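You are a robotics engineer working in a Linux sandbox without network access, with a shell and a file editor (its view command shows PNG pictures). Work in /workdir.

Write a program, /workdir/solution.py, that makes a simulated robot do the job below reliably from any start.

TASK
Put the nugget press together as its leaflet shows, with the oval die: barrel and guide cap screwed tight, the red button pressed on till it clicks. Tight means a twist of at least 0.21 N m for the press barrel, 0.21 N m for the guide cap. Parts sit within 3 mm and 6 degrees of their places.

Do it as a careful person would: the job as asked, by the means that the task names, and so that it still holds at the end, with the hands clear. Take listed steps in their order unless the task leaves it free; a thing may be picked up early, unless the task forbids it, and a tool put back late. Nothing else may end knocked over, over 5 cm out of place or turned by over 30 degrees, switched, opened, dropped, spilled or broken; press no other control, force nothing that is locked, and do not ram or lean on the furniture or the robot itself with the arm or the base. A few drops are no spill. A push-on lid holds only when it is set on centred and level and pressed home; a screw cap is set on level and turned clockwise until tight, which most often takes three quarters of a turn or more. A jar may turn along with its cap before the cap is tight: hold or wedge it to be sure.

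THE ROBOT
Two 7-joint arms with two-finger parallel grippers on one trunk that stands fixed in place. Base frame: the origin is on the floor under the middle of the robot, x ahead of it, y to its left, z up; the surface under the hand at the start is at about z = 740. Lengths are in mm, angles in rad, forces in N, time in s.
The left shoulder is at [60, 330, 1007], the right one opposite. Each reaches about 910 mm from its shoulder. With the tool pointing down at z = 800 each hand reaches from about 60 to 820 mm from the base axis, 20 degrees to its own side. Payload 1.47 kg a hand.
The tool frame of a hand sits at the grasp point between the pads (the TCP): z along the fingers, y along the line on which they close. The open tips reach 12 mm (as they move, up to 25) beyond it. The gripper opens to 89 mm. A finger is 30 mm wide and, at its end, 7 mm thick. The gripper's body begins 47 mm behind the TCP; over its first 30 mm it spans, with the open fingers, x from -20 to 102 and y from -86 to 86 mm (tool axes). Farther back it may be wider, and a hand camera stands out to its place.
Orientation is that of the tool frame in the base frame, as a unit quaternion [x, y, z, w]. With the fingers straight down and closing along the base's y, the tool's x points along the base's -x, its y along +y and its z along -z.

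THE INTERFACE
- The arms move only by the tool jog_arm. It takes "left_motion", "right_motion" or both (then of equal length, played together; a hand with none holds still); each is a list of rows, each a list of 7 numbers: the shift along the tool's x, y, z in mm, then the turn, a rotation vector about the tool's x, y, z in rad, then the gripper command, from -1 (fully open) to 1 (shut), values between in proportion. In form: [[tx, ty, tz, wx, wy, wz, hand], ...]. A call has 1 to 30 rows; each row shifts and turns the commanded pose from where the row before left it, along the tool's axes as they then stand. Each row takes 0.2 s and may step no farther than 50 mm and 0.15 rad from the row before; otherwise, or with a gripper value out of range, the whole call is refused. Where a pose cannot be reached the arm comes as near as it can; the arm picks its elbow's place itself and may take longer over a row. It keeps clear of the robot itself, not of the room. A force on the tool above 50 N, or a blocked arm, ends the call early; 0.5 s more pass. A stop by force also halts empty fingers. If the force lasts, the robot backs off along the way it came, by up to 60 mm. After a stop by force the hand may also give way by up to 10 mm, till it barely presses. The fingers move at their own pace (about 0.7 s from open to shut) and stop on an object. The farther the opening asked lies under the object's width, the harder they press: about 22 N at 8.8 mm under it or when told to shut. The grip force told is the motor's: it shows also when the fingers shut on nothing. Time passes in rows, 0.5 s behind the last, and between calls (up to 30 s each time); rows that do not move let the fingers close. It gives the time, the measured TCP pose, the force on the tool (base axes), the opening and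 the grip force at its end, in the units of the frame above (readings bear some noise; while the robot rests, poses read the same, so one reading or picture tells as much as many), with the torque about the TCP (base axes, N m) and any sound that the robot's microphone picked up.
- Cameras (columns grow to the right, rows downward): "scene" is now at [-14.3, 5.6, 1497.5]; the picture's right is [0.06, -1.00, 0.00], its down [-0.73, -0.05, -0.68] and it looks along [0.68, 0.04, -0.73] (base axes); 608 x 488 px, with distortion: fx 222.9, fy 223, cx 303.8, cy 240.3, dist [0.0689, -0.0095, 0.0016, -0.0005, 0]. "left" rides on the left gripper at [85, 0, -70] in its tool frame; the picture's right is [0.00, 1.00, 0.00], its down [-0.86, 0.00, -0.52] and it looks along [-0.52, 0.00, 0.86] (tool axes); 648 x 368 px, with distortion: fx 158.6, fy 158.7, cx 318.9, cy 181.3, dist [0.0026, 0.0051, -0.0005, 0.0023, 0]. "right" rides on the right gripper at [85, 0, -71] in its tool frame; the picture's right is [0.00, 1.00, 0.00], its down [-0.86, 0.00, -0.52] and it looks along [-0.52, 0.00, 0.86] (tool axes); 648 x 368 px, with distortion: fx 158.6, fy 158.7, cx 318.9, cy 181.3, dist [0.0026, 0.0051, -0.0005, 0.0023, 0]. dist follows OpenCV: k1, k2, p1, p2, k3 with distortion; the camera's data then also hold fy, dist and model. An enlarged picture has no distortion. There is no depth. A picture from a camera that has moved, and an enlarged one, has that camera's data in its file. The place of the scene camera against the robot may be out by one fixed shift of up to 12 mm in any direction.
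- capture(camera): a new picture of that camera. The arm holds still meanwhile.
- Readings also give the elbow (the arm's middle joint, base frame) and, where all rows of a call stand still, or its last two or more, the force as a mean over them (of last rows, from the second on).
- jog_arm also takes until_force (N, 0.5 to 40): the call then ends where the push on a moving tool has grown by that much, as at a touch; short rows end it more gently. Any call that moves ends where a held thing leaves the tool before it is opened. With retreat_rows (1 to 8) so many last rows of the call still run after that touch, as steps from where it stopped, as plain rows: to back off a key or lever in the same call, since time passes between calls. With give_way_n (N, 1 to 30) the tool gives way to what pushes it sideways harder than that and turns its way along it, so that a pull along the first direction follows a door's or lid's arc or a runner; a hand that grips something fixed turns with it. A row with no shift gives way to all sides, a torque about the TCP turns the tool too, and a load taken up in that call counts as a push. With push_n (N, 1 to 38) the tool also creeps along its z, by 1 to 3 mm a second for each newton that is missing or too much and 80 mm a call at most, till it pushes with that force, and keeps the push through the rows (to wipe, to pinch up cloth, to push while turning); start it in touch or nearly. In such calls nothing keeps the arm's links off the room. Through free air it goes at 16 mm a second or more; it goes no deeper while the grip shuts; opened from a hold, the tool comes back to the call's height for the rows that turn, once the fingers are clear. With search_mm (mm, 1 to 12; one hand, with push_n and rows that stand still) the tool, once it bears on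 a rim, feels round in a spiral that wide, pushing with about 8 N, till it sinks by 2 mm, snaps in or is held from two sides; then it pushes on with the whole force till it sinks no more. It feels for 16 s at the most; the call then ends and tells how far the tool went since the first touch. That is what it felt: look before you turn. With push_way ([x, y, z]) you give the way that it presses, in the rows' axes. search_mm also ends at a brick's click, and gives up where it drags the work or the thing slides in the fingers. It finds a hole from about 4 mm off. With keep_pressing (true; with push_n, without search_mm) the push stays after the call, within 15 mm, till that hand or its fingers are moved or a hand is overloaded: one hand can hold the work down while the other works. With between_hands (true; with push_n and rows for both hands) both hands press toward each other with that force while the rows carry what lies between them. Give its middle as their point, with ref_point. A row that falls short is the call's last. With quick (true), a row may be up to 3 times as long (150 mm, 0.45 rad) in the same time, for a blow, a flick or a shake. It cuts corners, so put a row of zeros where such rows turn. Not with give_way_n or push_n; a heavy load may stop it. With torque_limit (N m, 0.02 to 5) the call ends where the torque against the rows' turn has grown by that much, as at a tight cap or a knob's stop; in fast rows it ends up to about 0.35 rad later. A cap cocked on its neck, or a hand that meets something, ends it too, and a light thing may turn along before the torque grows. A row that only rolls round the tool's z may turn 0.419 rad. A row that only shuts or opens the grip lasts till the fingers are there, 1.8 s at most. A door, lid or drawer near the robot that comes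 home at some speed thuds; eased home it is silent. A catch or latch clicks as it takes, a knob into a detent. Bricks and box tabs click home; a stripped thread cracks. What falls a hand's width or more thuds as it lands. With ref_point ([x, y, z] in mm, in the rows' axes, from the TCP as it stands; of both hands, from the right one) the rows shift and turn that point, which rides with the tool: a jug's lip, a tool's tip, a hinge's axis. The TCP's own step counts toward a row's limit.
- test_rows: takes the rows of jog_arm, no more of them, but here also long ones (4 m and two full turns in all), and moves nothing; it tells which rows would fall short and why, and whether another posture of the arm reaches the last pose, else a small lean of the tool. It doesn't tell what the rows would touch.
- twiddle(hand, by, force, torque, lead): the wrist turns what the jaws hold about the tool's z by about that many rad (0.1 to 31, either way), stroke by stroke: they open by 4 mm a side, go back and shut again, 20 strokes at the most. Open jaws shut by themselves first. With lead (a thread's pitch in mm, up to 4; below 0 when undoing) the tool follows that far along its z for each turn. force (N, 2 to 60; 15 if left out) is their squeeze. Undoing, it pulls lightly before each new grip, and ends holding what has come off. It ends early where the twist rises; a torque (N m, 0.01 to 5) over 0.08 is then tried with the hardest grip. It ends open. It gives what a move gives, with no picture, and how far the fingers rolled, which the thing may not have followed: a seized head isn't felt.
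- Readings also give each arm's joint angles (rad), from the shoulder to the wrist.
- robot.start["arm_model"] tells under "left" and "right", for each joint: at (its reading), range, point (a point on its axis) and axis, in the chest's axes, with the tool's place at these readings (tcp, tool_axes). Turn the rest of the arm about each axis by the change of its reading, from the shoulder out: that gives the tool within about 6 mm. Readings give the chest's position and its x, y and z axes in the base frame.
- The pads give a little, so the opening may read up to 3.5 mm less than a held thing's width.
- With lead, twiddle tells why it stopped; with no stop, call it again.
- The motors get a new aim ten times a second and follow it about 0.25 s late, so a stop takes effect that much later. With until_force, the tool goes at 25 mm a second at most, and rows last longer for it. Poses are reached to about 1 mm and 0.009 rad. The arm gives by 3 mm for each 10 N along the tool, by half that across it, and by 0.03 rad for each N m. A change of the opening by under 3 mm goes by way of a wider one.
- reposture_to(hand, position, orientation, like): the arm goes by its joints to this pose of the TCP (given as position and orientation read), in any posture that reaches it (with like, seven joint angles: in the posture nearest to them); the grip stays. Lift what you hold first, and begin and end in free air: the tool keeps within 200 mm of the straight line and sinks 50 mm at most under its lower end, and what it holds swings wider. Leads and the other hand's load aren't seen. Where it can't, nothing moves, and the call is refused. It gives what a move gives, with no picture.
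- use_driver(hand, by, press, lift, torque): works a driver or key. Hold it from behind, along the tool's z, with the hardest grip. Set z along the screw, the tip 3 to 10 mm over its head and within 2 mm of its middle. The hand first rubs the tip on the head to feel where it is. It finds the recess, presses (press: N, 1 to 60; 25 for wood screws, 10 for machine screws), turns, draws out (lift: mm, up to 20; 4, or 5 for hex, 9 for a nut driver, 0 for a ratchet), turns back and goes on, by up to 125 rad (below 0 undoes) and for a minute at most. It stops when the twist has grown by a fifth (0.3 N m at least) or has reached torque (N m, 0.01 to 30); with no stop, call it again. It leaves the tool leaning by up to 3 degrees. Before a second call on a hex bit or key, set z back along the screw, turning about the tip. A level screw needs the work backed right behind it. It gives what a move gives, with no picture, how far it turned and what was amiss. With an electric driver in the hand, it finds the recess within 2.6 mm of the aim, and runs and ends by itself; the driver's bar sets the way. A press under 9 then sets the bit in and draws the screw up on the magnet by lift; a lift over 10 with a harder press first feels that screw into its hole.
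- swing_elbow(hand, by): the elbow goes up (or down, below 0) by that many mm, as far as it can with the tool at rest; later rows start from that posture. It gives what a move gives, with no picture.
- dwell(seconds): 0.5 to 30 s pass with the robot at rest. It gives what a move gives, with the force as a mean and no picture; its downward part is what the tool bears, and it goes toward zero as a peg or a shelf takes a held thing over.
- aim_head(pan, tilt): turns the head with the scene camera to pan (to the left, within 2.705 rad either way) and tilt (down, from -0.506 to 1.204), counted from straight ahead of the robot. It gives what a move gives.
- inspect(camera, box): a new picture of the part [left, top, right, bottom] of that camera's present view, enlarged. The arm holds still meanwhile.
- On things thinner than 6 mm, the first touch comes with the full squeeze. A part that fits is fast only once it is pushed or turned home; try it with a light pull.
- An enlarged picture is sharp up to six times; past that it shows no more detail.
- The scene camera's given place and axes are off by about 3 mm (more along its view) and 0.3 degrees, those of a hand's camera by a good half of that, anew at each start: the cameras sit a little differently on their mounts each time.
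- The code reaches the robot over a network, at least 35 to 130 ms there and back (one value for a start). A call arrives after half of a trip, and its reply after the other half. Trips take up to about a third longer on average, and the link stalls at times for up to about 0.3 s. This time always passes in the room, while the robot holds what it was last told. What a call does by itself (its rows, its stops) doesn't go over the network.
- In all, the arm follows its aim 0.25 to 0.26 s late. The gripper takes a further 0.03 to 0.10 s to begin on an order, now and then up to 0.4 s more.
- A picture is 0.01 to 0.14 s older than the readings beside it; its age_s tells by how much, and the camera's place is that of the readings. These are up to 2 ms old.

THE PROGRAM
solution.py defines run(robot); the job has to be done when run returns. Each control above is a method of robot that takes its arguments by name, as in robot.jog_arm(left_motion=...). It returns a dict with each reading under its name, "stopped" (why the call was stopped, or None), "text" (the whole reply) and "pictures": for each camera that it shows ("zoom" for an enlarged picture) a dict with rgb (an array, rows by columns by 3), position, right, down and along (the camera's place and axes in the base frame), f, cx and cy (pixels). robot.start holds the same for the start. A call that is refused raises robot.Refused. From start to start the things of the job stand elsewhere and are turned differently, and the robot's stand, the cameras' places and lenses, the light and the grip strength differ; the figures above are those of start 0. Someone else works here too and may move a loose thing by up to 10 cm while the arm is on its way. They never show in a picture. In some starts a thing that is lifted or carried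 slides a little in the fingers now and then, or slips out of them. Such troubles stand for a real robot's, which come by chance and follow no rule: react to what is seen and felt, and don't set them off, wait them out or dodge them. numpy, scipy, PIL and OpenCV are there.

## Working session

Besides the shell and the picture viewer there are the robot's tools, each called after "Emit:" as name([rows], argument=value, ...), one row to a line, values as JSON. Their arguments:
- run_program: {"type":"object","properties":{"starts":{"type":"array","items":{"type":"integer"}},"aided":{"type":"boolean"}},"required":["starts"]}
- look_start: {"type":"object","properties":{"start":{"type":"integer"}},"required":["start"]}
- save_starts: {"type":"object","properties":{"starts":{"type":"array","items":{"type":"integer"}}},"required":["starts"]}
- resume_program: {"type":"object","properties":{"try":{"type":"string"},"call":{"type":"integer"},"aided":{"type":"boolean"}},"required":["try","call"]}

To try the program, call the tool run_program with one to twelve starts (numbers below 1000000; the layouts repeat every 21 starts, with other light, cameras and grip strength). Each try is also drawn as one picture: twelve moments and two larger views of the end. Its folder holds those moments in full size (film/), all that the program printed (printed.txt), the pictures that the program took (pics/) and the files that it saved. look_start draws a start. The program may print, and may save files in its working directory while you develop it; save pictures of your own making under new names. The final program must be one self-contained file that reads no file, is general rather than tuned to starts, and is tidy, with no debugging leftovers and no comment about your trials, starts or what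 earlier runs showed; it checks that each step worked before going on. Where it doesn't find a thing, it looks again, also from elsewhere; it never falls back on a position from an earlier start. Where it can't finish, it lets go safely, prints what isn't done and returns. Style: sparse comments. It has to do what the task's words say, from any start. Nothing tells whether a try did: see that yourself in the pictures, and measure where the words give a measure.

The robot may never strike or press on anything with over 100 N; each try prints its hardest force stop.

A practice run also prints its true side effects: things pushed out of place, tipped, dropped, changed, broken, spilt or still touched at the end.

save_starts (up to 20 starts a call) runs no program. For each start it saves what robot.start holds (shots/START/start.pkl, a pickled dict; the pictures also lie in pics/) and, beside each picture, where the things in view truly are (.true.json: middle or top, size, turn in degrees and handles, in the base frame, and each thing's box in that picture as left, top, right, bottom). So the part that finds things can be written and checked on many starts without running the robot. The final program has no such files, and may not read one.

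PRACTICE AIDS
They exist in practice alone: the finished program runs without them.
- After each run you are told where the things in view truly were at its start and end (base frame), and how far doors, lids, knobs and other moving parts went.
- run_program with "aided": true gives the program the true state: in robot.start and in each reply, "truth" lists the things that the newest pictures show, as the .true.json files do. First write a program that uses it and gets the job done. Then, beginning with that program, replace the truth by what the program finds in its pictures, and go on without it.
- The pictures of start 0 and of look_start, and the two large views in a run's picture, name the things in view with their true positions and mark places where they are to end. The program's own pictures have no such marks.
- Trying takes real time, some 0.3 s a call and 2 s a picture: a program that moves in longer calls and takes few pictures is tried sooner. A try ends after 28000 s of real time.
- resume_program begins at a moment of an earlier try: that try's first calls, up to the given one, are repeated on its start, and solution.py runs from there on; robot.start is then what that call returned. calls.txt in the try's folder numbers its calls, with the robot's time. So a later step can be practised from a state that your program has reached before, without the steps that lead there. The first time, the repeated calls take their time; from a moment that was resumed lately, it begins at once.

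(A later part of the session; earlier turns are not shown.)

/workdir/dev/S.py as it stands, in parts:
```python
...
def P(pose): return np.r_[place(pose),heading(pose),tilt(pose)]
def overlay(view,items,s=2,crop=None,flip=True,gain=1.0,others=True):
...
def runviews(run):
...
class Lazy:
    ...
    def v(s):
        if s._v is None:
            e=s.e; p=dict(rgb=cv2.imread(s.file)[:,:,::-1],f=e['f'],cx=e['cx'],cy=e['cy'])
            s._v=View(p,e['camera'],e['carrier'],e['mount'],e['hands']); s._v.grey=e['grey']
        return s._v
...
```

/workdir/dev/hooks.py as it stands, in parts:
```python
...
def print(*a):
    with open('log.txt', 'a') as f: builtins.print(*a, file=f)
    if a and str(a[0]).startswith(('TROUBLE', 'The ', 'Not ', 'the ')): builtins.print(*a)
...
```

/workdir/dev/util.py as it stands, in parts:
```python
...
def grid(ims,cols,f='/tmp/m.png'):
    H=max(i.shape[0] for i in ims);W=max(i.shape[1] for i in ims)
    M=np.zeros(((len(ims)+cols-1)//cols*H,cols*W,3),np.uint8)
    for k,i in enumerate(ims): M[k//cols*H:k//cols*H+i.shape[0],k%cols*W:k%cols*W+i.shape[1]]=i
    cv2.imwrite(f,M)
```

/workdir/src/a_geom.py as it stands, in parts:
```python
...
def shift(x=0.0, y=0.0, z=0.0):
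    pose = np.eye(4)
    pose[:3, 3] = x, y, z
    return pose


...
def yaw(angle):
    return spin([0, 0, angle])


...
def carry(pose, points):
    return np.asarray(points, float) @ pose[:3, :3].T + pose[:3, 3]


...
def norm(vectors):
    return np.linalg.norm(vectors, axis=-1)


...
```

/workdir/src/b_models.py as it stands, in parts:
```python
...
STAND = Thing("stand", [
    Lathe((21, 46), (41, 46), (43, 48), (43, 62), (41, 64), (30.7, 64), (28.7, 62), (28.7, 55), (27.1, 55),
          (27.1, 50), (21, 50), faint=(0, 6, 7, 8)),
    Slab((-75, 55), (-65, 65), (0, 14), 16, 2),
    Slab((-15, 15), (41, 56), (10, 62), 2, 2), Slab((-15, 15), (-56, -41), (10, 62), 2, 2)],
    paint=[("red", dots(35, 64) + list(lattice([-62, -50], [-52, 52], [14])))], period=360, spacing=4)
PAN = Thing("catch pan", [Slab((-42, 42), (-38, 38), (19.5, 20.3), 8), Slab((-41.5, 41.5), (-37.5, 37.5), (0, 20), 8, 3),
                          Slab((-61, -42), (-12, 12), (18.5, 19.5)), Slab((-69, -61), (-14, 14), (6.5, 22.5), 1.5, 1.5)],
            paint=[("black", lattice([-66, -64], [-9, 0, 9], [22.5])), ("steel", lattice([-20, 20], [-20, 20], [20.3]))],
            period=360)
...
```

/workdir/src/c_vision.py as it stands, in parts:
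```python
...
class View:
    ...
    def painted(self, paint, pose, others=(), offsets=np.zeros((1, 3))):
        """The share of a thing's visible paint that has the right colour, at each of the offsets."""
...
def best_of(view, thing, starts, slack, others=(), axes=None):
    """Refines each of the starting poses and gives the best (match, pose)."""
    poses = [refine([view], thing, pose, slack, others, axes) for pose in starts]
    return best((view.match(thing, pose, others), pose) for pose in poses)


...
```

```bash
cd /workdir; cat > /tmp/a.py <<'E'
import sys; sys.path.insert(0,'/workdir/dev')
from S import *
ims=[]
for run,idx in (('017_start3',None),('017_start6',None)):
    Ls=runviews(run)
    sel=[l for l in Ls if l.camera!='scene' and l.e['truth'] and any(t['name']=='catch pan' for t in l.e['truth']) and l.n>36]
    k=0
    for l in sel:
        d=dict(l.things)
        if PAN not in d or norm(l.e['point']-carry(d[PAN],PAN.middle))>6: continue
        t=[t for t in l.e['truth'] if t['name']=='catch pan'][0]
        p=shift(t['centre'][0],t['centre'][1],t['centre'][2]-11.3)@yaw(t['yaw']+90)@shift(13.5)
        oth=[x for x in l.things if x[0] is not PAN]
        m,q=best_of(l.v,PAN,[p],[1,1,.5,.5,.5,1],oth)
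        print(run,l.n,round(m,2),P(q),P(p),l.v.painted(PAN.paint,q,oth)); k+=1
        if k>1 and (run.endswith('3') or k==3): 
            im=overlay(l.v,[(PAN,q)]+[x for x in oth if x[0] is STAND],2,crop=(680,640),gain=1.3); ims.append(im)
grid(ims[:4],2)
E
python /tmp/a.py
```

```text
017_start3 70 0.52 [ 733.3  -111.4   739.29    3.43    0.56] [ 733.47 -111.06  739.7     4.      0.  ] [1.]
017_start3 74 0.59 [ 733.54 -110.97  739.32    4.18    0.36] [ 733.47 -111.06  739.7     4.      0.  ] [1.]
017_start3 82 0.51 [628.51  29.91 760.69   0.11   0.4 ] [628.5  30.  760.7   0.    0. ] [1.]
017_start3 91 0.35 [723.6   29.77 753.66   0.01   0.19] [723.5  30.  753.7   0.    0. ] [1.]
017_start3 94 0.58 [723.66  29.76 753.74  -0.04   0.12] [723.5  30.  753.7   0.    0. ] [1.]
017_start6 41 0.64 [ 682.94 -102.24  739.17   -0.57    0.05] [ 682.5  -102.24  739.7    -1.      0.  ] [1.]
017_start6 45 0.62 [ 683.01 -101.99  739.77   -0.48    0.23] [ 682.5  -102.24  739.7    -1.      0.  ] [1.]
017_start6 57 0.66 [628.64  29.69 760.69  -1.02   0.19] [628.5   29.76 760.7   -1.     0.  ] [1.]
017_start6 65 0.63 [618.57  30.05 755.37   0.83   0.17] [618.5   30.24 755.7    1.     0.  ] [1.]
017_start6 76 0.7 [715.53  31.02 753.43   0.28   0.11] [715.5  31.  753.7   0.    0. ] [1.]
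017_start6 79 0.2 [715.92  31.42 753.5    0.48   0.12] [715.5  31.  753.7   0.    0. ] [0.26]
```

View /tmp/m.png

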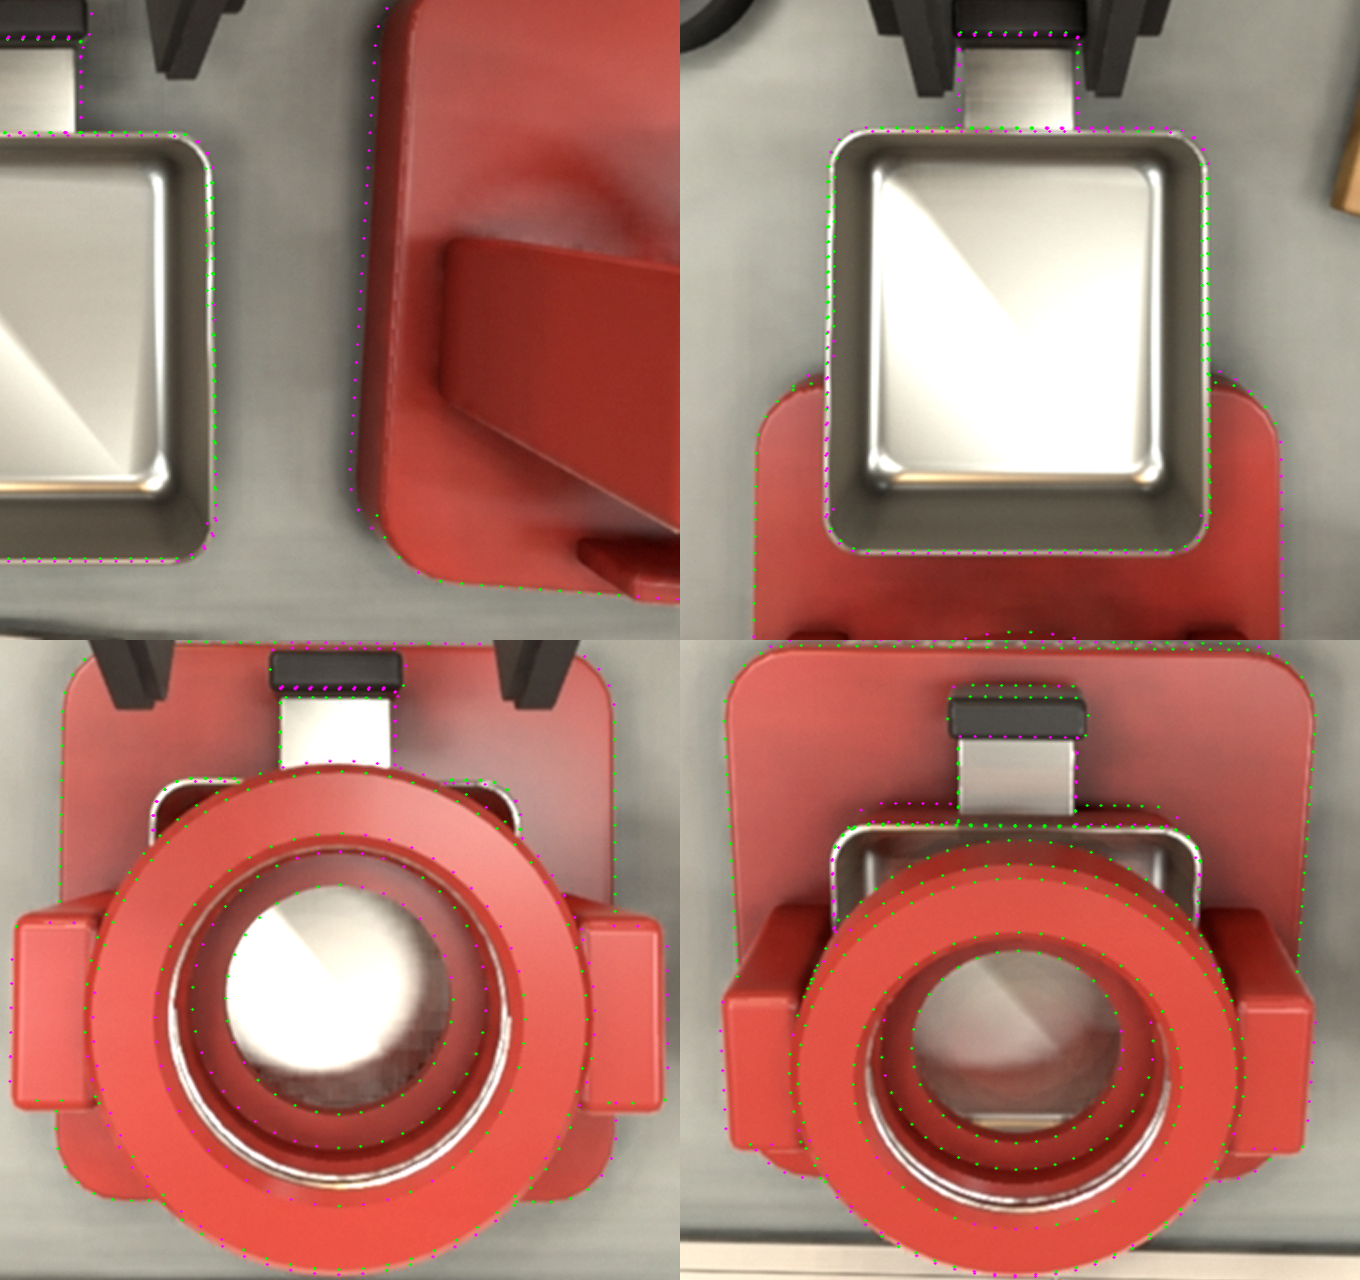

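```bash
cd /workdir; ls; wc -l src/* dev/*.py; cat build.sh; cat src/a_geom.py src/b_models.py
```

```text
__pycache__
build.sh
dev
pics
runs
shots
solution.py
src
start0
tr.py
  233 src/a_geom.py
   50 src/b_models.py
  309 src/c_vision.py
  184 src/d_motion.py
  108 src/e_bench.py
   91 src/f_plan.py
  261 src/g_job.py
   65 dev/S.py
   15 dev/after.py
   57 dev/dims.py
   40 dev/hooks.py
  132 dev/lib0.py
   17 dev/mont.py
   22 dev/parts.py
   18 dev/stats.py
   25 dev/t1.py
   10 dev/t2.py
    8 dev/tsurvey.py
   37 dev/util.py
 1682 total
#!/bin/bash
# build.sh dev [extra.py] | final
cd /workdir
if [ "$1" = final ]; then cat src/*.py | grep -v '# DBG$' > solution.py
else cat src/*.py dev/hooks.py $2 > solution.py; fi
python -m py_compile solution.py && wc -l solution.py
"""Assembles the nugget press: pan, oval die, barrel, piston, cap, sleeve, handle, button.

Things are found by fitting edge models to enlarged pictures. The press stands too far away for an
upright hand, so the hands work leaning forward, with their cameras looking down on what they hold.
Lengths are in mm and angles in degrees.
"""
import itertools
from dataclasses import dataclass

import cv2
import numpy as np
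from scipy.spatial.transform import Rotation

TABLE = 740.0
UP = np.array([0.0, 0.0, 1.0])
SIDE = {"left": 1, "right": -1}


# ---------------------------------------------------------------- poses

def shift(x=0.0, y=0.0, z=0.0):
    pose = np.eye(4)
    pose[:3, 3] = x, y, z
    return pose


def spin(rotvec):
    pose = np.eye(4)
    pose[:3, :3] = Rotation.from_rotvec(rotvec, degrees=True).as_matrix()
    return pose


def yaw(angle):
    return spin([0, 0, angle])


def pitch(angle):
    return spin([0, angle, 0])


def inv(pose):
    return np.linalg.inv(pose)


def place(pose):
    return pose[:3, 3].copy()


def carry(pose, points):
    return np.asarray(points, float) @ pose[:3, :3].T + pose[:3, 3]


def about(point, turn):
    return shift(*point) @ turn @ shift(*-np.asarray(point, float))


def heading(pose):
    return np.degrees(np.arctan2(pose[1, 0], pose[0, 0]))


def tilt(pose):
    return np.degrees(np.arccos(np.clip(pose[2, 2], -1, 1)))


def turn_between(a, b):
    return Rotation.from_matrix(a[:3, :3].T @ b[:3, :3]).as_rotvec(degrees=True)


def blend(a, b, share):
    pose = a @ spin(turn_between(a, b) * share)
    pose[:3, 3] = place(a) + (place(b) - place(a)) * share
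    return pose


def raised(pose, height):
    return shift(z=height) @ pose


def turned(pose, pivot, angle):
    return about(pivot, yaw(angle)) @ pose


def wrap(angle, period=360):
    return (angle + period / 2) % period - period / 2


def norm(vectors):
    return np.linalg.norm(vectors, axis=-1)


def unit(vectors):
    return vectors / np.maximum(norm(vectors), 1e-9)[..., None]


# ---------------------------------------------------------------- shapes
# A shape has a signed distance and edges: rows of point, tangent and the radius it is rounded by.

def loop(outline, z, spacing, radius=0.0):
    closed = np.vstack([outline, outline[:1]])
    along = np.r_[0, np.cumsum(norm(np.diff(closed, axis=0)))]
    at = np.linspace(0, along[-1], max(16, int(along[-1] / spacing)), endpoint=False)

    def sample(s):
        s = s % along[-1]
        return np.c_[np.interp(s, along, closed[:, 0]), np.interp(s, along, closed[:, 1]), np.full(len(s), z)]

    return np.c_[sample(at), unit(sample(at + 0.5) - sample(at - 0.5)), np.full(len(at), radius)]


def ellipse(a, b):
    t = np.linspace(0, 2 * np.pi, 180, endpoint=False)
    return np.c_[a * np.cos(t), b * np.sin(t)]


def extruded(flat, z, z0, z1):
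    high = np.abs(z - (z0 + z1) / 2) - (z1 - z0) / 2
    return np.minimum(np.maximum(flat, high), 0) + np.hypot(np.maximum(flat, 0), np.maximum(high, 0))


class Lathe:
    """A closed (radius, height) profile, turned. Corners listed in `faint` give no edge."""

    def __init__(self, *profile, faint=()):
        self.profile, self.faint = np.array(profile, float), faint

    def distance(self, p):
        r, z = np.hypot(p[..., 0], p[..., 1]), p[..., 2]
        least, inside = np.inf, False
        for (r0, z0), (r1, z1) in zip(self.profile, np.roll(self.profile, -1, 0)):
            if r0 == r1 == 0:
                continue
            t = np.clip(((r - r0) * (r1 - r0) + (z - z0) * (z1 - z0)) / ((r1 - r0) ** 2 + (z1 - z0) ** 2), 0, 1)
            least = np.minimum(least, np.hypot(r - r0 - t * (r1 - r0), z - z0 - t * (z1 - z0)))
            if z0 != z1:
                inside = inside ^ (((z0 > z) != (z1 > z)) & (r < r0 + (z - z0) * (r1 - r0) / (z1 - z0)))
        return np.where(inside, -least, least)

    def edges(self, spacing):
        rows = [loop(ellipse(r, r), z, spacing) for i, (r, z) in enumerate(self.profile)
                if r > 0 and i not in self.faint]
        for (r0, z0), (r1, z1) in zip(self.profile, self.profile[1:]):
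            if r0 == r1 > 0 and z1 > z0:
                rows += [[[0, 0, z, 0, 0, 1, r0]] for z in np.arange(z0 + spacing / 2, z1, spacing)]
        return np.vstack(rows)


class Slab:
    """A box with its upright corners rounded by `corner` and all edges by `fillet`."""

    def __init__(self, x, y, z, corner=0.0, fillet=0.0):
        self.middle = np.array([np.mean(x), np.mean(y)])
        self.corner, self.fillet, self.z = max(corner, fillet), fillet, z
        self.core = np.array([np.ptp(x), np.ptp(y)]) / 2 - self.corner

    def distance(self, p):
        q = np.abs(p[..., :2] - self.middle) - self.core
        flat = norm(np.maximum(q, 0)) + np.minimum(q.max(-1), 0) - self.corner + self.fillet
        return extruded(flat, p[..., 2], self.z[0] + self.fillet, self.z[1] - self.fillet) - self.fillet

    def edges(self, spacing):
        t = np.radians(np.arange(2.5, 360, 5))
        ring = np.c_[np.cos(t), np.sin(t)]
        outline = self.middle + np.sign(ring) * self.core + ring * (self.corner - self.fillet + 1e-3)
        return np.vstack([loop(outline, z, spacing, self.fillet)
                          for z in (self.z[0] + self.fillet, self.z[1] - self.fillet)])


class Bore:
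    """An upright hole of elliptic section."""

    def __init__(self, a, b, z):
        self.a, self.b, self.z = a, b, z

    def distance(self, p):
        flat = (np.hypot(p[..., 0] / self.a, p[..., 1] / self.b) - 1) * min(self.a, self.b)
        return extruded(flat, p[..., 2], self.z[0] - 2, self.z[1] + 2)

    def edges(self, spacing):
        return np.vstack([loop(ellipse(self.a, self.b), z, spacing / 2) for z in self.z])


class Thing:
    """A rigid thing with its origin on its axis, at its foot.

    `paint` gives colours at points of its skin, `marks` those that show only while it lies about.
    `period` is the turn after which it looks the same again, 0 if it is round.
    """

    def __init__(self, name, solids, holes=(), paint=(), marks=(), period=0, spacing=3.0):
        self.name, self.solids, self.holes = name, solids, holes
        self.paint, self.marks, self.period = paint, marks, period
        edges = np.vstack([shape.edges(spacing) for shape in (*solids, *holes)])
        rounded = edges[edges[:, 6] > 0]
        self.edges = np.vstack([edges, rounded * [1, 1, 1, 1, 1, 1, -1]])
        reach = np.abs(edges[:, 6:]) * np.sqrt(1 - np.minimum(edges[:, 3:6] ** 2, 1))
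        self.low, self.high = (edges[:, :3] - reach).min(0), (edges[:, :3] + reach).max(0)
        self.middle, self.radius = (self.low + self.high) / 2, norm(self.high - self.low) / 2
        self.box = np.c_[self.low, self.high]

    def distance(self, p):
        d = np.min([solid.distance(p) for solid in self.solids], 0)
        for hole in self.holes:
            d = np.maximum(d, -hole.distance(p))
        return d


def dots(radius, z, count=12):
    t = np.linspace(0, 2 * np.pi, count, endpoint=False)
    return [(radius * np.cos(a), radius * np.sin(a), z) for a in t]


def lattice(xs, ys, zs):
    return np.array(list(itertools.product(xs, ys, zs)), float)


def skin(boxes, spacing=10):
    """Points all over the faces of boxes."""
    faces = []
    for box in boxes:
        ticks = [np.linspace(low, high, int(np.ceil((high - low) / spacing)) + 1) for low, high in box]
        points = np.stack(np.meshgrid(*ticks), -1).reshape(-1, 3)
        faces.append(points[np.any(points[..., None] == np.array(box), axis=(1, 2))])
    return np.vstack(faces)


def clearance(points, things, enough=30):
    """The least distance from the points to the (thing, pose) pairs, if that is less than enough."""
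    for thing, pose in things:
        local = carry(inv(pose), points)
        local = local[np.all((local > thing.low - enough) & (local < thing.high + enough), 1)]
        if len(local):
            enough = min(enough, thing.distance(local).min())
    return enough

# ---------------------------------------------------------------- the kit

STAND = Thing("stand", [
    Lathe((21, 46), (41, 46), (43, 48), (43, 62), (41, 64), (30.7, 64), (28.7, 62), (28.7, 55), (27.1, 55),
          (27.1, 50), (21, 50), faint=(0, 6, 7, 8)),
    Slab((-75, 55), (-65, 65), (0, 14), 16, 2),
    Slab((-15, 15), (41, 56), (10, 62), 2, 2), Slab((-15, 15), (-56, -41), (10, 62), 2, 2)],
    paint=[("red", dots(35, 64) + list(lattice([-62, -50], [-52, 52], [14])))], period=360, spacing=4)
PAN = Thing("catch pan", [Slab((-42, 42), (-38, 38), (19.5, 20.3), 8), Slab((-41.5, 41.5), (-37.5, 37.5), (0, 20), 8, 3),
                          Slab((-61, -42), (-12, 12), (18.5, 19.5)), Slab((-69, -61), (-14, 14), (6.5, 22.5), 1.5, 1.5)],
            paint=[("black", lattice([-66, -64], [-9, 0, 9], [22.5])), ("steel", lattice([-20, 20], [-20, 20], [20.3]))],
            period=360)
DIE = Thing("oval die", [Lathe((0, 0), (26.5, 0), (26.5, 6), (0, 6))], [Bore(19, 13.2, (0, 6))],
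            [("yellow", dots(23, 6))], [("plain", dots(4, 3, 6))], 180)
NOODLE_DIE = Thing("noodle die", DIE.solids, paint=[("yellow", dots(23, 6))])
BOARD = Thing("die board", [Slab((-85, 85), (-36, 36), (0, 7), 1, 1), Slab((-78, 78), (15, 21), (6, 14.5)),
                            Slab((-78, 78), (-21, -15), (6, 14.5))],
              paint=[("wood", lattice([-75, 0, 75], [-30, 30], [7]))], period=180, spacing=6)
BARREL = Thing("barrel", [Lathe((25.5, 0), (27.5, 0), (27.5, 8), (29.5, 10), (29.5, 26), (28, 27.7), (28, 65),
                                (27, 66), (25.5, 66), faint=(2, 3, 6))],
               paint=[("steel", dots(26, 66) + dots(28, 45))])
PISTON = Thing("piston", [Lathe((0, 0), (23, 0), (24, 1), (24, 14), (5, 14), (5, 120), (3.4, 122), (0, 122),
                                faint=(1,))],
               marks=[("white", dots(17, 14))])
CAP = Thing("guide cap", [Lathe((28.5, 0), (31.3, 0), (31.3, 10.7), (29.6, 12.5), (17, 12.5), (17, 25), (16, 26),
                                (5.5, 26), (5.5, 9), (28.5, 9), faint=(4, 5))],
            paint=[("black", dots(24, 12.5) + dots(11, 26))])
SLEEVE = Thing("sleeve", [Lathe((6.6, 0), (9.5, 0), (9.5, 14), (6.6, 14), (5.6, 13), (5.6, 1))],
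               paint=[("green", dots(8, 14) + dots(9.5, 7))], spacing=1.5)
HANDLE = Thing("handle", [Slab((-54, 54), (-11, 11), (0, 14), 5, 3.5)], [Bore(5.6, 5.6, (0, 14))],
               [("wood", lattice([-44, -28, -12, 12, 28, 44], [-5, 5], [14]))], [("dark", dots(2, 14, 4))], 180)
BUTTON = Thing("button", [Lathe((5.5, 0), (10.5, 0), (10.5, 12), (8, 15.5), (0, 15.5), (0, 10), (5.5, 10))],
               paint=[("red", dots(5, 15.5, 6) + dots(10.5, 6))], spacing=1.5)


def tip_depth(opening):
    return np.interp(opening, [20, 40, 60, 75, 89], [25, 23.5, 20, 16.5, 12])


def finger_boxes(opening):
    y, z = opening / 2, tip_depth(opening)
    half = [((-15, 15), (y, y + 7), (z - 38, z)), ((-9, 9), (y + 7, y + 14), (z - 40, z - 7)),
            ((-14, 14), (y + 1, y + 22), (z - 56, z - 38)), ((-8, 8), (y + 14, y + 43), (z - 85, z - 48))]
    return half + [(x, (-y[1], -y[0]), z) for x, y, z in half]


PALM = [((-22, 22), (-46, 46), (-80, -47)), ((-36, 36), (-46, 46), (-150, -80))]
CAMERA_AND_WRIST = [((66, 103), (-15, 15), (-100, -55)), ((-45, 45), (-45, 45), (-290, -150))]
```

```bash
cd /workdir; cat src/c_vision.py
```

```text
# ---------------------------------------------------------------- seeing

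def pixel(picture, local):
    """Where points given in a camera's own axes fall in its full, distorted picture."""
    x, y = (local[..., :2] / local[..., 2:]).T
    k1, k2, p1, p2, k3 = picture["dist"]
    r2 = x * x + y * y
    gain = 1 + r2 * (k1 + r2 * (k2 + r2 * k3))
    x, y = x * gain + 2 * p1 * x * y + p2 * (r2 + 2 * x * x), y * gain + 2 * p2 * x * y + p1 * (r2 + 2 * y * y)
    return np.array([picture["cx"] + picture["f"] * x, picture["cy"] + picture["f"] * y]).T


def camera_pose(picture):
    pose = shift(*picture["position"])
    pose[:3, :3] = Rotation.from_matrix(np.c_[picture["right"], picture["down"], picture["along"]]).as_matrix()
    return pose


def ramp(value, start, full):
    return np.clip((value - start) / (full - start), 0, 1)


class View:
    """An enlarged picture from a camera at `carrier @ mount`, with the hands that may hide things in it."""

    def __init__(self, picture, camera, carrier, mount, hands=()):
        self.camera, self.carrier, self.hands, self.grey = camera, carrier, hands, None
        self.pose = carrier @ mount
        self.f, self.centre = picture["f"], np.array([picture["cx"], picture["cy"]])
        self.rgb = np.asarray(picture["rgb"], np.float32)
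        self.size = np.array(self.rgb.shape[1::-1])
        self.log = np.log(self.rgb + 25)
        self.smooth = cv2.GaussianBlur(self.log, (0, 0), 0.8)
        self.maps = {}

    def project(self, points):
        local = (points - self.pose[:3, 3]) @ self.pose[:3, :3]
        return local[..., :2] / np.maximum(local[..., 2:], 1) * self.f + self.centre

    def scale(self, point):
        return self.f / max((point - self.pose[:3, 3]) @ self.pose[:3, 2], 1)

    def shows(self, uv, border=3):
        return np.all((uv >= border) & (uv < self.size - border - 1), -1)

    def sample(self, image, points, offsets, *layer):
        """The image's values at the points, with a row for each offset; 0 outside of the picture."""
        points = ((points - self.pose[:3, 3]) @ self.pose[:3, :3]).T.astype(np.float32)
        offsets = (offsets @ self.pose[:3, :3]).T.astype(np.float32)
        x, y, z = points[:, None] + offsets[..., None]
        gain = np.float32(self.f) / np.maximum(z, 1)
        u, v = ((a * gain + np.float32(c + 0.5)).astype(np.int32) for a, c in zip((x, y), self.centre))
        shown = (u >= 0) & (v >= 0) & (u < self.size[0]) & (v < self.size[1])
        return image[(*layer, v * shown, u * shown)] * shown

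    def table_colour(self, point):
        """The colour of the grey table round a point, to which all other colours are referred."""
        points = lattice(np.arange(-140, 100, 8), np.arange(-200, 201, 8), [0]) + [*point[:2], TABLE]
        uv = self.project(points[~self.hidden(points, ())])
        colours = self.rgb[tuple(uv[self.shows(uv)].astype(int).T[::-1])]
        if len(colours) < 20:
            colours = self.rgb[::8, ::8].reshape(-1, 3)
        saturation = np.ptp(colours, axis=1) / (colours.max(1) + 1)
        return np.median(colours[saturation <= np.median(saturation)], 0) + 1

    def colour(self, name):
        if name not in self.maps:
            rgb = cv2.GaussianBlur(self.rgb, (0, 0), 1.2) / self.grey
            hue, sat, val = cv2.split(cv2.cvtColor(rgb.astype(np.float32), cv2.COLOR_RGB2HSV))

            def tint(middle, width, least):
                return ramp(np.abs(wrap(hue - middle)), width + 8, width) * ramp(sat, least - 0.12, least)

            pale, shade = ramp(sat, 0.42, 0.28), self.smooth.mean(-1)
            size = max(3, int(5 * self.f / (self.pose[2, 3] - TABLE) * abs(self.pose[2, 2])) | 1)
            spotted = cv2.morphologyEx(shade, cv2.MORPH_BLACKHAT, np.ones((size + 2, size + 2), np.uint8))
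            self.maps.update(red=tint(0, 10, 0.4), green=tint(135, 35, 0.27), yellow=tint(44, 12, 0.36),
                             wood=tint(32, 10, 0.3), steel=pale, white=pale * ramp(val, 0.85, 1.15),
                             black=ramp(val, 0.85, 0.6) * ramp(sat, 0.6, 0.45), dark=ramp(val, 0.85, 0.6),
                             plain=ramp(cv2.dilate(spotted, np.ones((size, size), np.uint8)), 0.3, 0.12))
        return self.maps[name]

    def edge_maps(self, blur):
        """For eight directions: how much each pixel looks like an edge that runs across that direction."""
        blur = 2.0 ** round(np.log2(max(blur, 1)))
        if blur not in self.maps:
            gx, gy = (cv2.Sobel(self.smooth, cv2.CV_32F, *d) / 8 for d in ((1, 0), (0, 1)))
            slopes = np.array([norm(gx * np.cos(a) + gy * np.sin(a)) for a in np.arange(8) * np.pi / 8], np.float32)
            strength = slopes / (slopes + 0.03)
            strength = np.maximum(strength - np.roll(strength, 4, 0), 0)
            spread = np.ones((int(blur) // 2 * 2 + 1,) * 2, np.uint8)
            self.maps[blur] = np.array([cv2.GaussianBlur(cv2.dilate(s, spread), (0, 0), blur / 2) for s in strength])
        return self.maps[blur]

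    def hidden(self, points, things, own=None):
        """Which points lie behind a hand or behind one of the (thing, pose) pairs."""
        eye = place(self.pose)
        rays = unit(eye - points)
        blocked = np.zeros(len(points), bool)
        for tool, opening in self.hands:
            start, way = carry(inv(tool), points)[:, None], (rays @ tool[:3, :3])[:, None] + 1e-9
            boxes = np.array(finger_boxes(opening) + PALM)
            ends = (boxes[..., 0] - 0.8 - start) / way, (boxes[..., 1] + 0.8 - start) / way
            enter, leave = np.minimum(*ends).max(-1), np.maximum(*ends).min(-1)
            blocked |= np.any((leave > np.maximum(enter, 0)) & (enter < norm(eye - points)[:, None]), 1)
        for thing, pose in things:
            back = inv(pose)
            start, way = carry(back, points), rays @ pose[:3, :3]
            nearest = np.maximum(np.sum((thing.middle - start) * way, 1), 0)
            todo = np.flatnonzero(~blocked & (norm(start + way * nearest[:, None] - thing.middle) < thing.radius))
            gone = np.maximum(nearest - thing.radius, 0)
            margin = -0.2 if thing is own else 0.3
            gone += 0 if thing is own else 1.5
            while len(todo):
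                d = thing.distance(start[todo] + way[todo] * gone[todo, None])
                blocked[todo[d < margin]] = True
                gone[todo] += np.maximum(d, 0.8)
                todo = todo[(d >= margin) & (gone[todo] < nearest[todo] + thing.radius)]
        return blocked

    def outline(self, thing, pose, others=(), every=1):
        """The edge points of a thing that nothing hides, with their pixels and their normals in the picture."""
        edges = thing.edges[::every]
        points, tangents = carry(pose, edges[:, :3]), edges[:, 3:6] @ pose[:3, :3].T
        across = np.cross(tangents, points - place(self.pose))
        radius, away = edges[:, 6:], np.maximum(norm(across), 1e-6)[:, None]
        sine = np.clip(radius / away, -1, 1)
        points = points + radius * (across * np.sqrt(1 - sine ** 2) + np.cross(tangents, across) * sine) / away
        uv = self.project(points)
        slanted = away[:, 0] > np.maximum(0.15 * norm(points - place(self.pose)), 1.2 * np.abs(radius[:, 0]))
        keep = np.flatnonzero(slanted & (points[:, 2] > TABLE - 3))
        keep = keep[~self.hidden(points[keep], [(thing, pose), *others], thing)]
        run = unit(self.project(points[keep] + 0.1 * tangents[keep]) - uv[keep])
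        return points[keep], uv[keep], np.c_[-run[:, 1], run[:, 0]]

    def nearest_edges(self, uv, normals, reach):
        """How far along its normal each pixel is from the best edge near it, and how clear that edge is."""
        steps = np.arange(-np.ceil(reach) - 1.5, np.ceil(reach) + 1.6, 0.5)
        profile = 0
        for side in (-2, 0, 2):
            at = uv[:, None] + normals[:, None] * steps[:, None] + side * (normals[:, None, ::-1] * [1, -1])
            profile = profile + cv2.remap(self.smooth, at.astype(np.float32), None, cv2.INTER_LINEAR,
                                          borderMode=cv2.BORDER_REPLICATE) / 3
        slope, steps = norm(profile[:, 2:] - profile[:, :-2]), steps[1:-1]
        before, here, after = slope[:, :-2], slope[:, 1:-1], slope[:, 2:]
        clear = np.where((here >= before) & (here > after), here ** 2 / (here ** 2 + 0.04 ** 2), 0)
        pick = np.arange(len(uv)), np.argmax(clear * np.exp(-(steps[1:-1] / reach) ** 2), 1)
        nudge = 0.25 * (before - after)[pick] / np.minimum((before - 2 * here + after)[pick], -1e-6)
        return steps[1:-1][pick[1]] + np.clip(nudge, -0.5, 0.5), clear[pick] * self.shows(uv)

    def pull(self, thing, pose, others, reach):
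        """Edge points, the way in space that each is measured along, their misses in mm and their weights."""
        points, uv, normals = self.outline(thing, pose, others)
        if not len(points):
            return points, points, np.zeros(0), np.zeros(0)
        scale = self.scale(points.mean(0))
        reach = max(reach * scale, 1.5)
        miss, clear = self.nearest_edges(uv, normals, reach)
        ways = np.stack([np.sum((self.project(points + 0.1 * axis) - uv) * normals, 1) for axis in np.eye(3)], 1)
        weight = clear / (1 + (2.5 * miss / reach) ** 2) ** 2 / (0.25 ** 2 + (1 / scale) ** 2)
        return points, ways / 0.1 / scale, miss / scale, weight

    def painted(self, paint, pose, others=(), offsets=np.zeros((1, 3))):
        """The share of a thing's visible paint that has the right colour, at each of the offsets."""
        share = np.ones(len(offsets))
        for name, points in paint:
            points = carry(pose, points)
            points = points[~self.hidden(points, others)]
            if len(points):
                share *= self.sample(self.colour(name), points, offsets).mean(1)
        return share

    def scan(self, thing, pose, offsets, grain, others=(), marks=()):
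        """How well a thing matches the picture when it is shifted by each of the offsets."""
        score = self.painted([*thing.paint, *marks], pose, others, offsets)
        worth = np.flatnonzero(score > 0.35)
        points, _, normals = self.outline(thing, pose, others, 3) if len(worth) else ([], [], [])
        result = np.zeros(len(offsets))
        if len(points) >= 8:
            bins = np.round(np.arctan2(normals[:, 1], normals[:, 0]) / np.pi * 8).astype(int) % 8
            maps = self.edge_maps(grain * self.scale(points.mean(0)))
            hits = self.sample(maps, points, offsets[worth], bins)
            result[worth] = hits.sum(1) / (len(points) + 6) * (0.5 + 0.5 * score[worth])
        return result

    def match(self, thing, pose, others=()):
        """From 0 to 1: how much of a thing's outline lies on edges, given that its colour is there."""
        points, uv, normals = self.outline(thing, pose, others)
        if len(points) < 15:
            return 0.0
        near = max(0.3 * self.scale(points.mean(0)), 0.8)
        miss, clear = self.nearest_edges(uv, normals, 1.5 * near)
        return float(np.sum(clear * (np.abs(miss) < near)) / (len(points) + 10)
                     * ramp(self.painted(thing.paint, pose, others)[0], 0.1, 0.6))


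def sensitivity(points, ways, frame):
    """How each measure changes with shifts along, and turns about, the axes of a frame."""
    axes = frame[:3, :3]
    return np.c_[ways @ axes, np.radians(np.cross(points - place(frame), ways) @ axes)]


def nudged(frame, step):
    return frame @ shift(*step[:3]) @ spin(step[3:])


def refine(views, thing, pose, slack, others=(), axes=None, reaches=(1.8, 1.2, 0.8, 0.5, 0.5)):
    """Fits a thing's pose. `slack` tells how far it may be out along and about the axes (the base's by default)."""
    prior, total = np.diag(1 / np.maximum(slack, 1e-3) ** 2), np.zeros(6)
    for reach in reaches:
        frame = np.eye(4) if axes is None else axes.copy()
        frame[:3, 3] = carry(pose, thing.middle)
        normal, rhs = prior.copy(), -prior @ total
        for view in views:
            points, ways, miss, weight = view.pull(thing, pose, others, reach)
            rows = sensitivity(points, ways, frame)
            normal += (rows.T * weight) @ rows
            rhs += (rows.T * weight) @ miss
        step = np.linalg.solve(normal, rhs)
        total += step
        pose = nudged(frame, step) @ inv(frame) @ pose
    return pose


def best(results):
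    return max(results, key=lambda result: result[0], default=(0.0, None))


def best_of(view, thing, starts, slack, others=(), axes=None):
    """Refines each of the starting poses and gives the best (match, pose)."""
    poses = [refine([view], thing, pose, slack, others, axes) for pose in starts]
    return best((view.match(thing, pose, others), pose) for pose in poses)


def spread(x, y, z, grain):
    return lattice(*(grain * np.arange(-np.ceil(half / grain), np.ceil(half / grain) + 1) for half in (x, y, z)))


def peaks(view, thing, pose, offsets, grain, others=(), count=1, marks=()):
    """The best few (score, pose) among the shifts of a pose."""
    scores, found = view.scan(thing, pose, offsets, grain, others, marks), []
    while len(found) < count and scores.max() > 0:
        offset = offsets[scores.argmax()]
        found.append((scores.max(), shift(*offset) @ pose))
        scores[norm(offsets - offset) < 3 * grain] = 0
    return found


def overlaps(thing, pose, others):
    middle = carry(pose, thing.middle)
    return (any(norm(carry(at, other.middle) - middle) < 5 for other, at in others)
            or clearance(carry(pose, thing.edges[:, :3]), others, 0) < -2.5)


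FLAT = np.array([5.0, 5, 0, 0, 0, 8])


def search(view, thing, rests, middle, span, others=(), rejected=()):
    """The best (match, pose) of a thing within `span` (x, y) of `middle`; `rests` are its poses at the origin."""
    grain = 2.0 if thing.radius < 50 else 3.0
    counts = np.ceil(10 * np.asarray(span) / norm(place(view.pose) - middle) - 0.5).clip(1).astype(int)
    half = np.asarray(span) / counts
    offsets, found = spread(*half, 0, grain), []
    for index, rest in itertools.product(itertools.product(*map(range, counts)), rests):
        centre = shift(*(middle[:2] - span + half * (2 * np.array(index) + 1)))
        found += peaks(view, thing, centre @ rest, offsets, grain, others if max(span) < 30 else (), 3, thing.marks)
    coarse = []
    for _, pose in sorted(found, key=lambda result: -result[0]):
        if len(coarse) < 12 and sum(norm(place(pose)[:2] - place(other)[:2]) < 12 for other in coarse) < 3:
            if all(norm(place(pose)[:2] - spot[:2]) > 15 for spot in rejected) and not overlaps(thing, pose, others):
                coarse.append(pose)
    fine = [result for pose in coarse for result in peaks(view, thing, pose, spread(4, 4, 0, 0.7), 0.7, others, 2)]
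    starts = [pose for _, pose in sorted(fine, key=lambda result: -result[0])[:5]]
    return best_of(view, thing, starts + coarse[:1], FLAT, others)


def upright(thing, z=TABLE, near=0.0, within=180):
    if not thing.period:
        return [shift(z=z) @ yaw(near)]
    within, step = min(within, thing.period / 2), min(12.0, 280 / thing.radius)
    return [shift(z=z) @ yaw(near + angle) for angle in np.linspace(-within, within, 2 * int(within / step + 0.9) + 1)]


def calibrate(sightings, thing, pose, mounts):
    """Fits a thing's place together with the cameras' mounts, from views and the pose that each one suggests."""
    cameras = sorted({view.camera for view in sightings})
    prior = np.diag(1 / np.maximum(np.r_[4 * FLAT, np.tile([3, 3, 4, 0.2, 0.2, 0.2], len(cameras))], 1e-3) ** 2)
    total = np.zeros(len(prior))
    for reach in (0.7, 1.0, 0.7, 0.5, 0.5):
        normal, rhs = prior.copy(), -prior @ total
        for view, seen in sightings.items():
            seen = pose if total.any() else seen
            points, ways, miss, weight = view.pull(thing, seen, (), reach)
            miss = miss + np.sum(ways * (points - carry(pose @ inv(seen), points)), 1)
            rows = np.zeros((len(points), len(prior)))
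            column = 6 + 6 * cameras.index(view.camera)
            rows[:, :6] = sensitivity(points, ways, pose)
            rows[:, column:column + 6] = -sensitivity(points, ways, view.pose)
            normal += (rows.T * weight) @ rows
            rhs += (rows.T * weight) @ miss
        step = np.linalg.solve(normal, rhs)
        total += step
        pose = nudged(pose, step[:6])
        for camera, part in zip(cameras, step[6:].reshape(-1, 6)):
            mounts[camera] = nudged(mounts[camera], part)
        for view in sightings:
            view.pose = view.carrier @ mounts[view.camera]
    return pose
```

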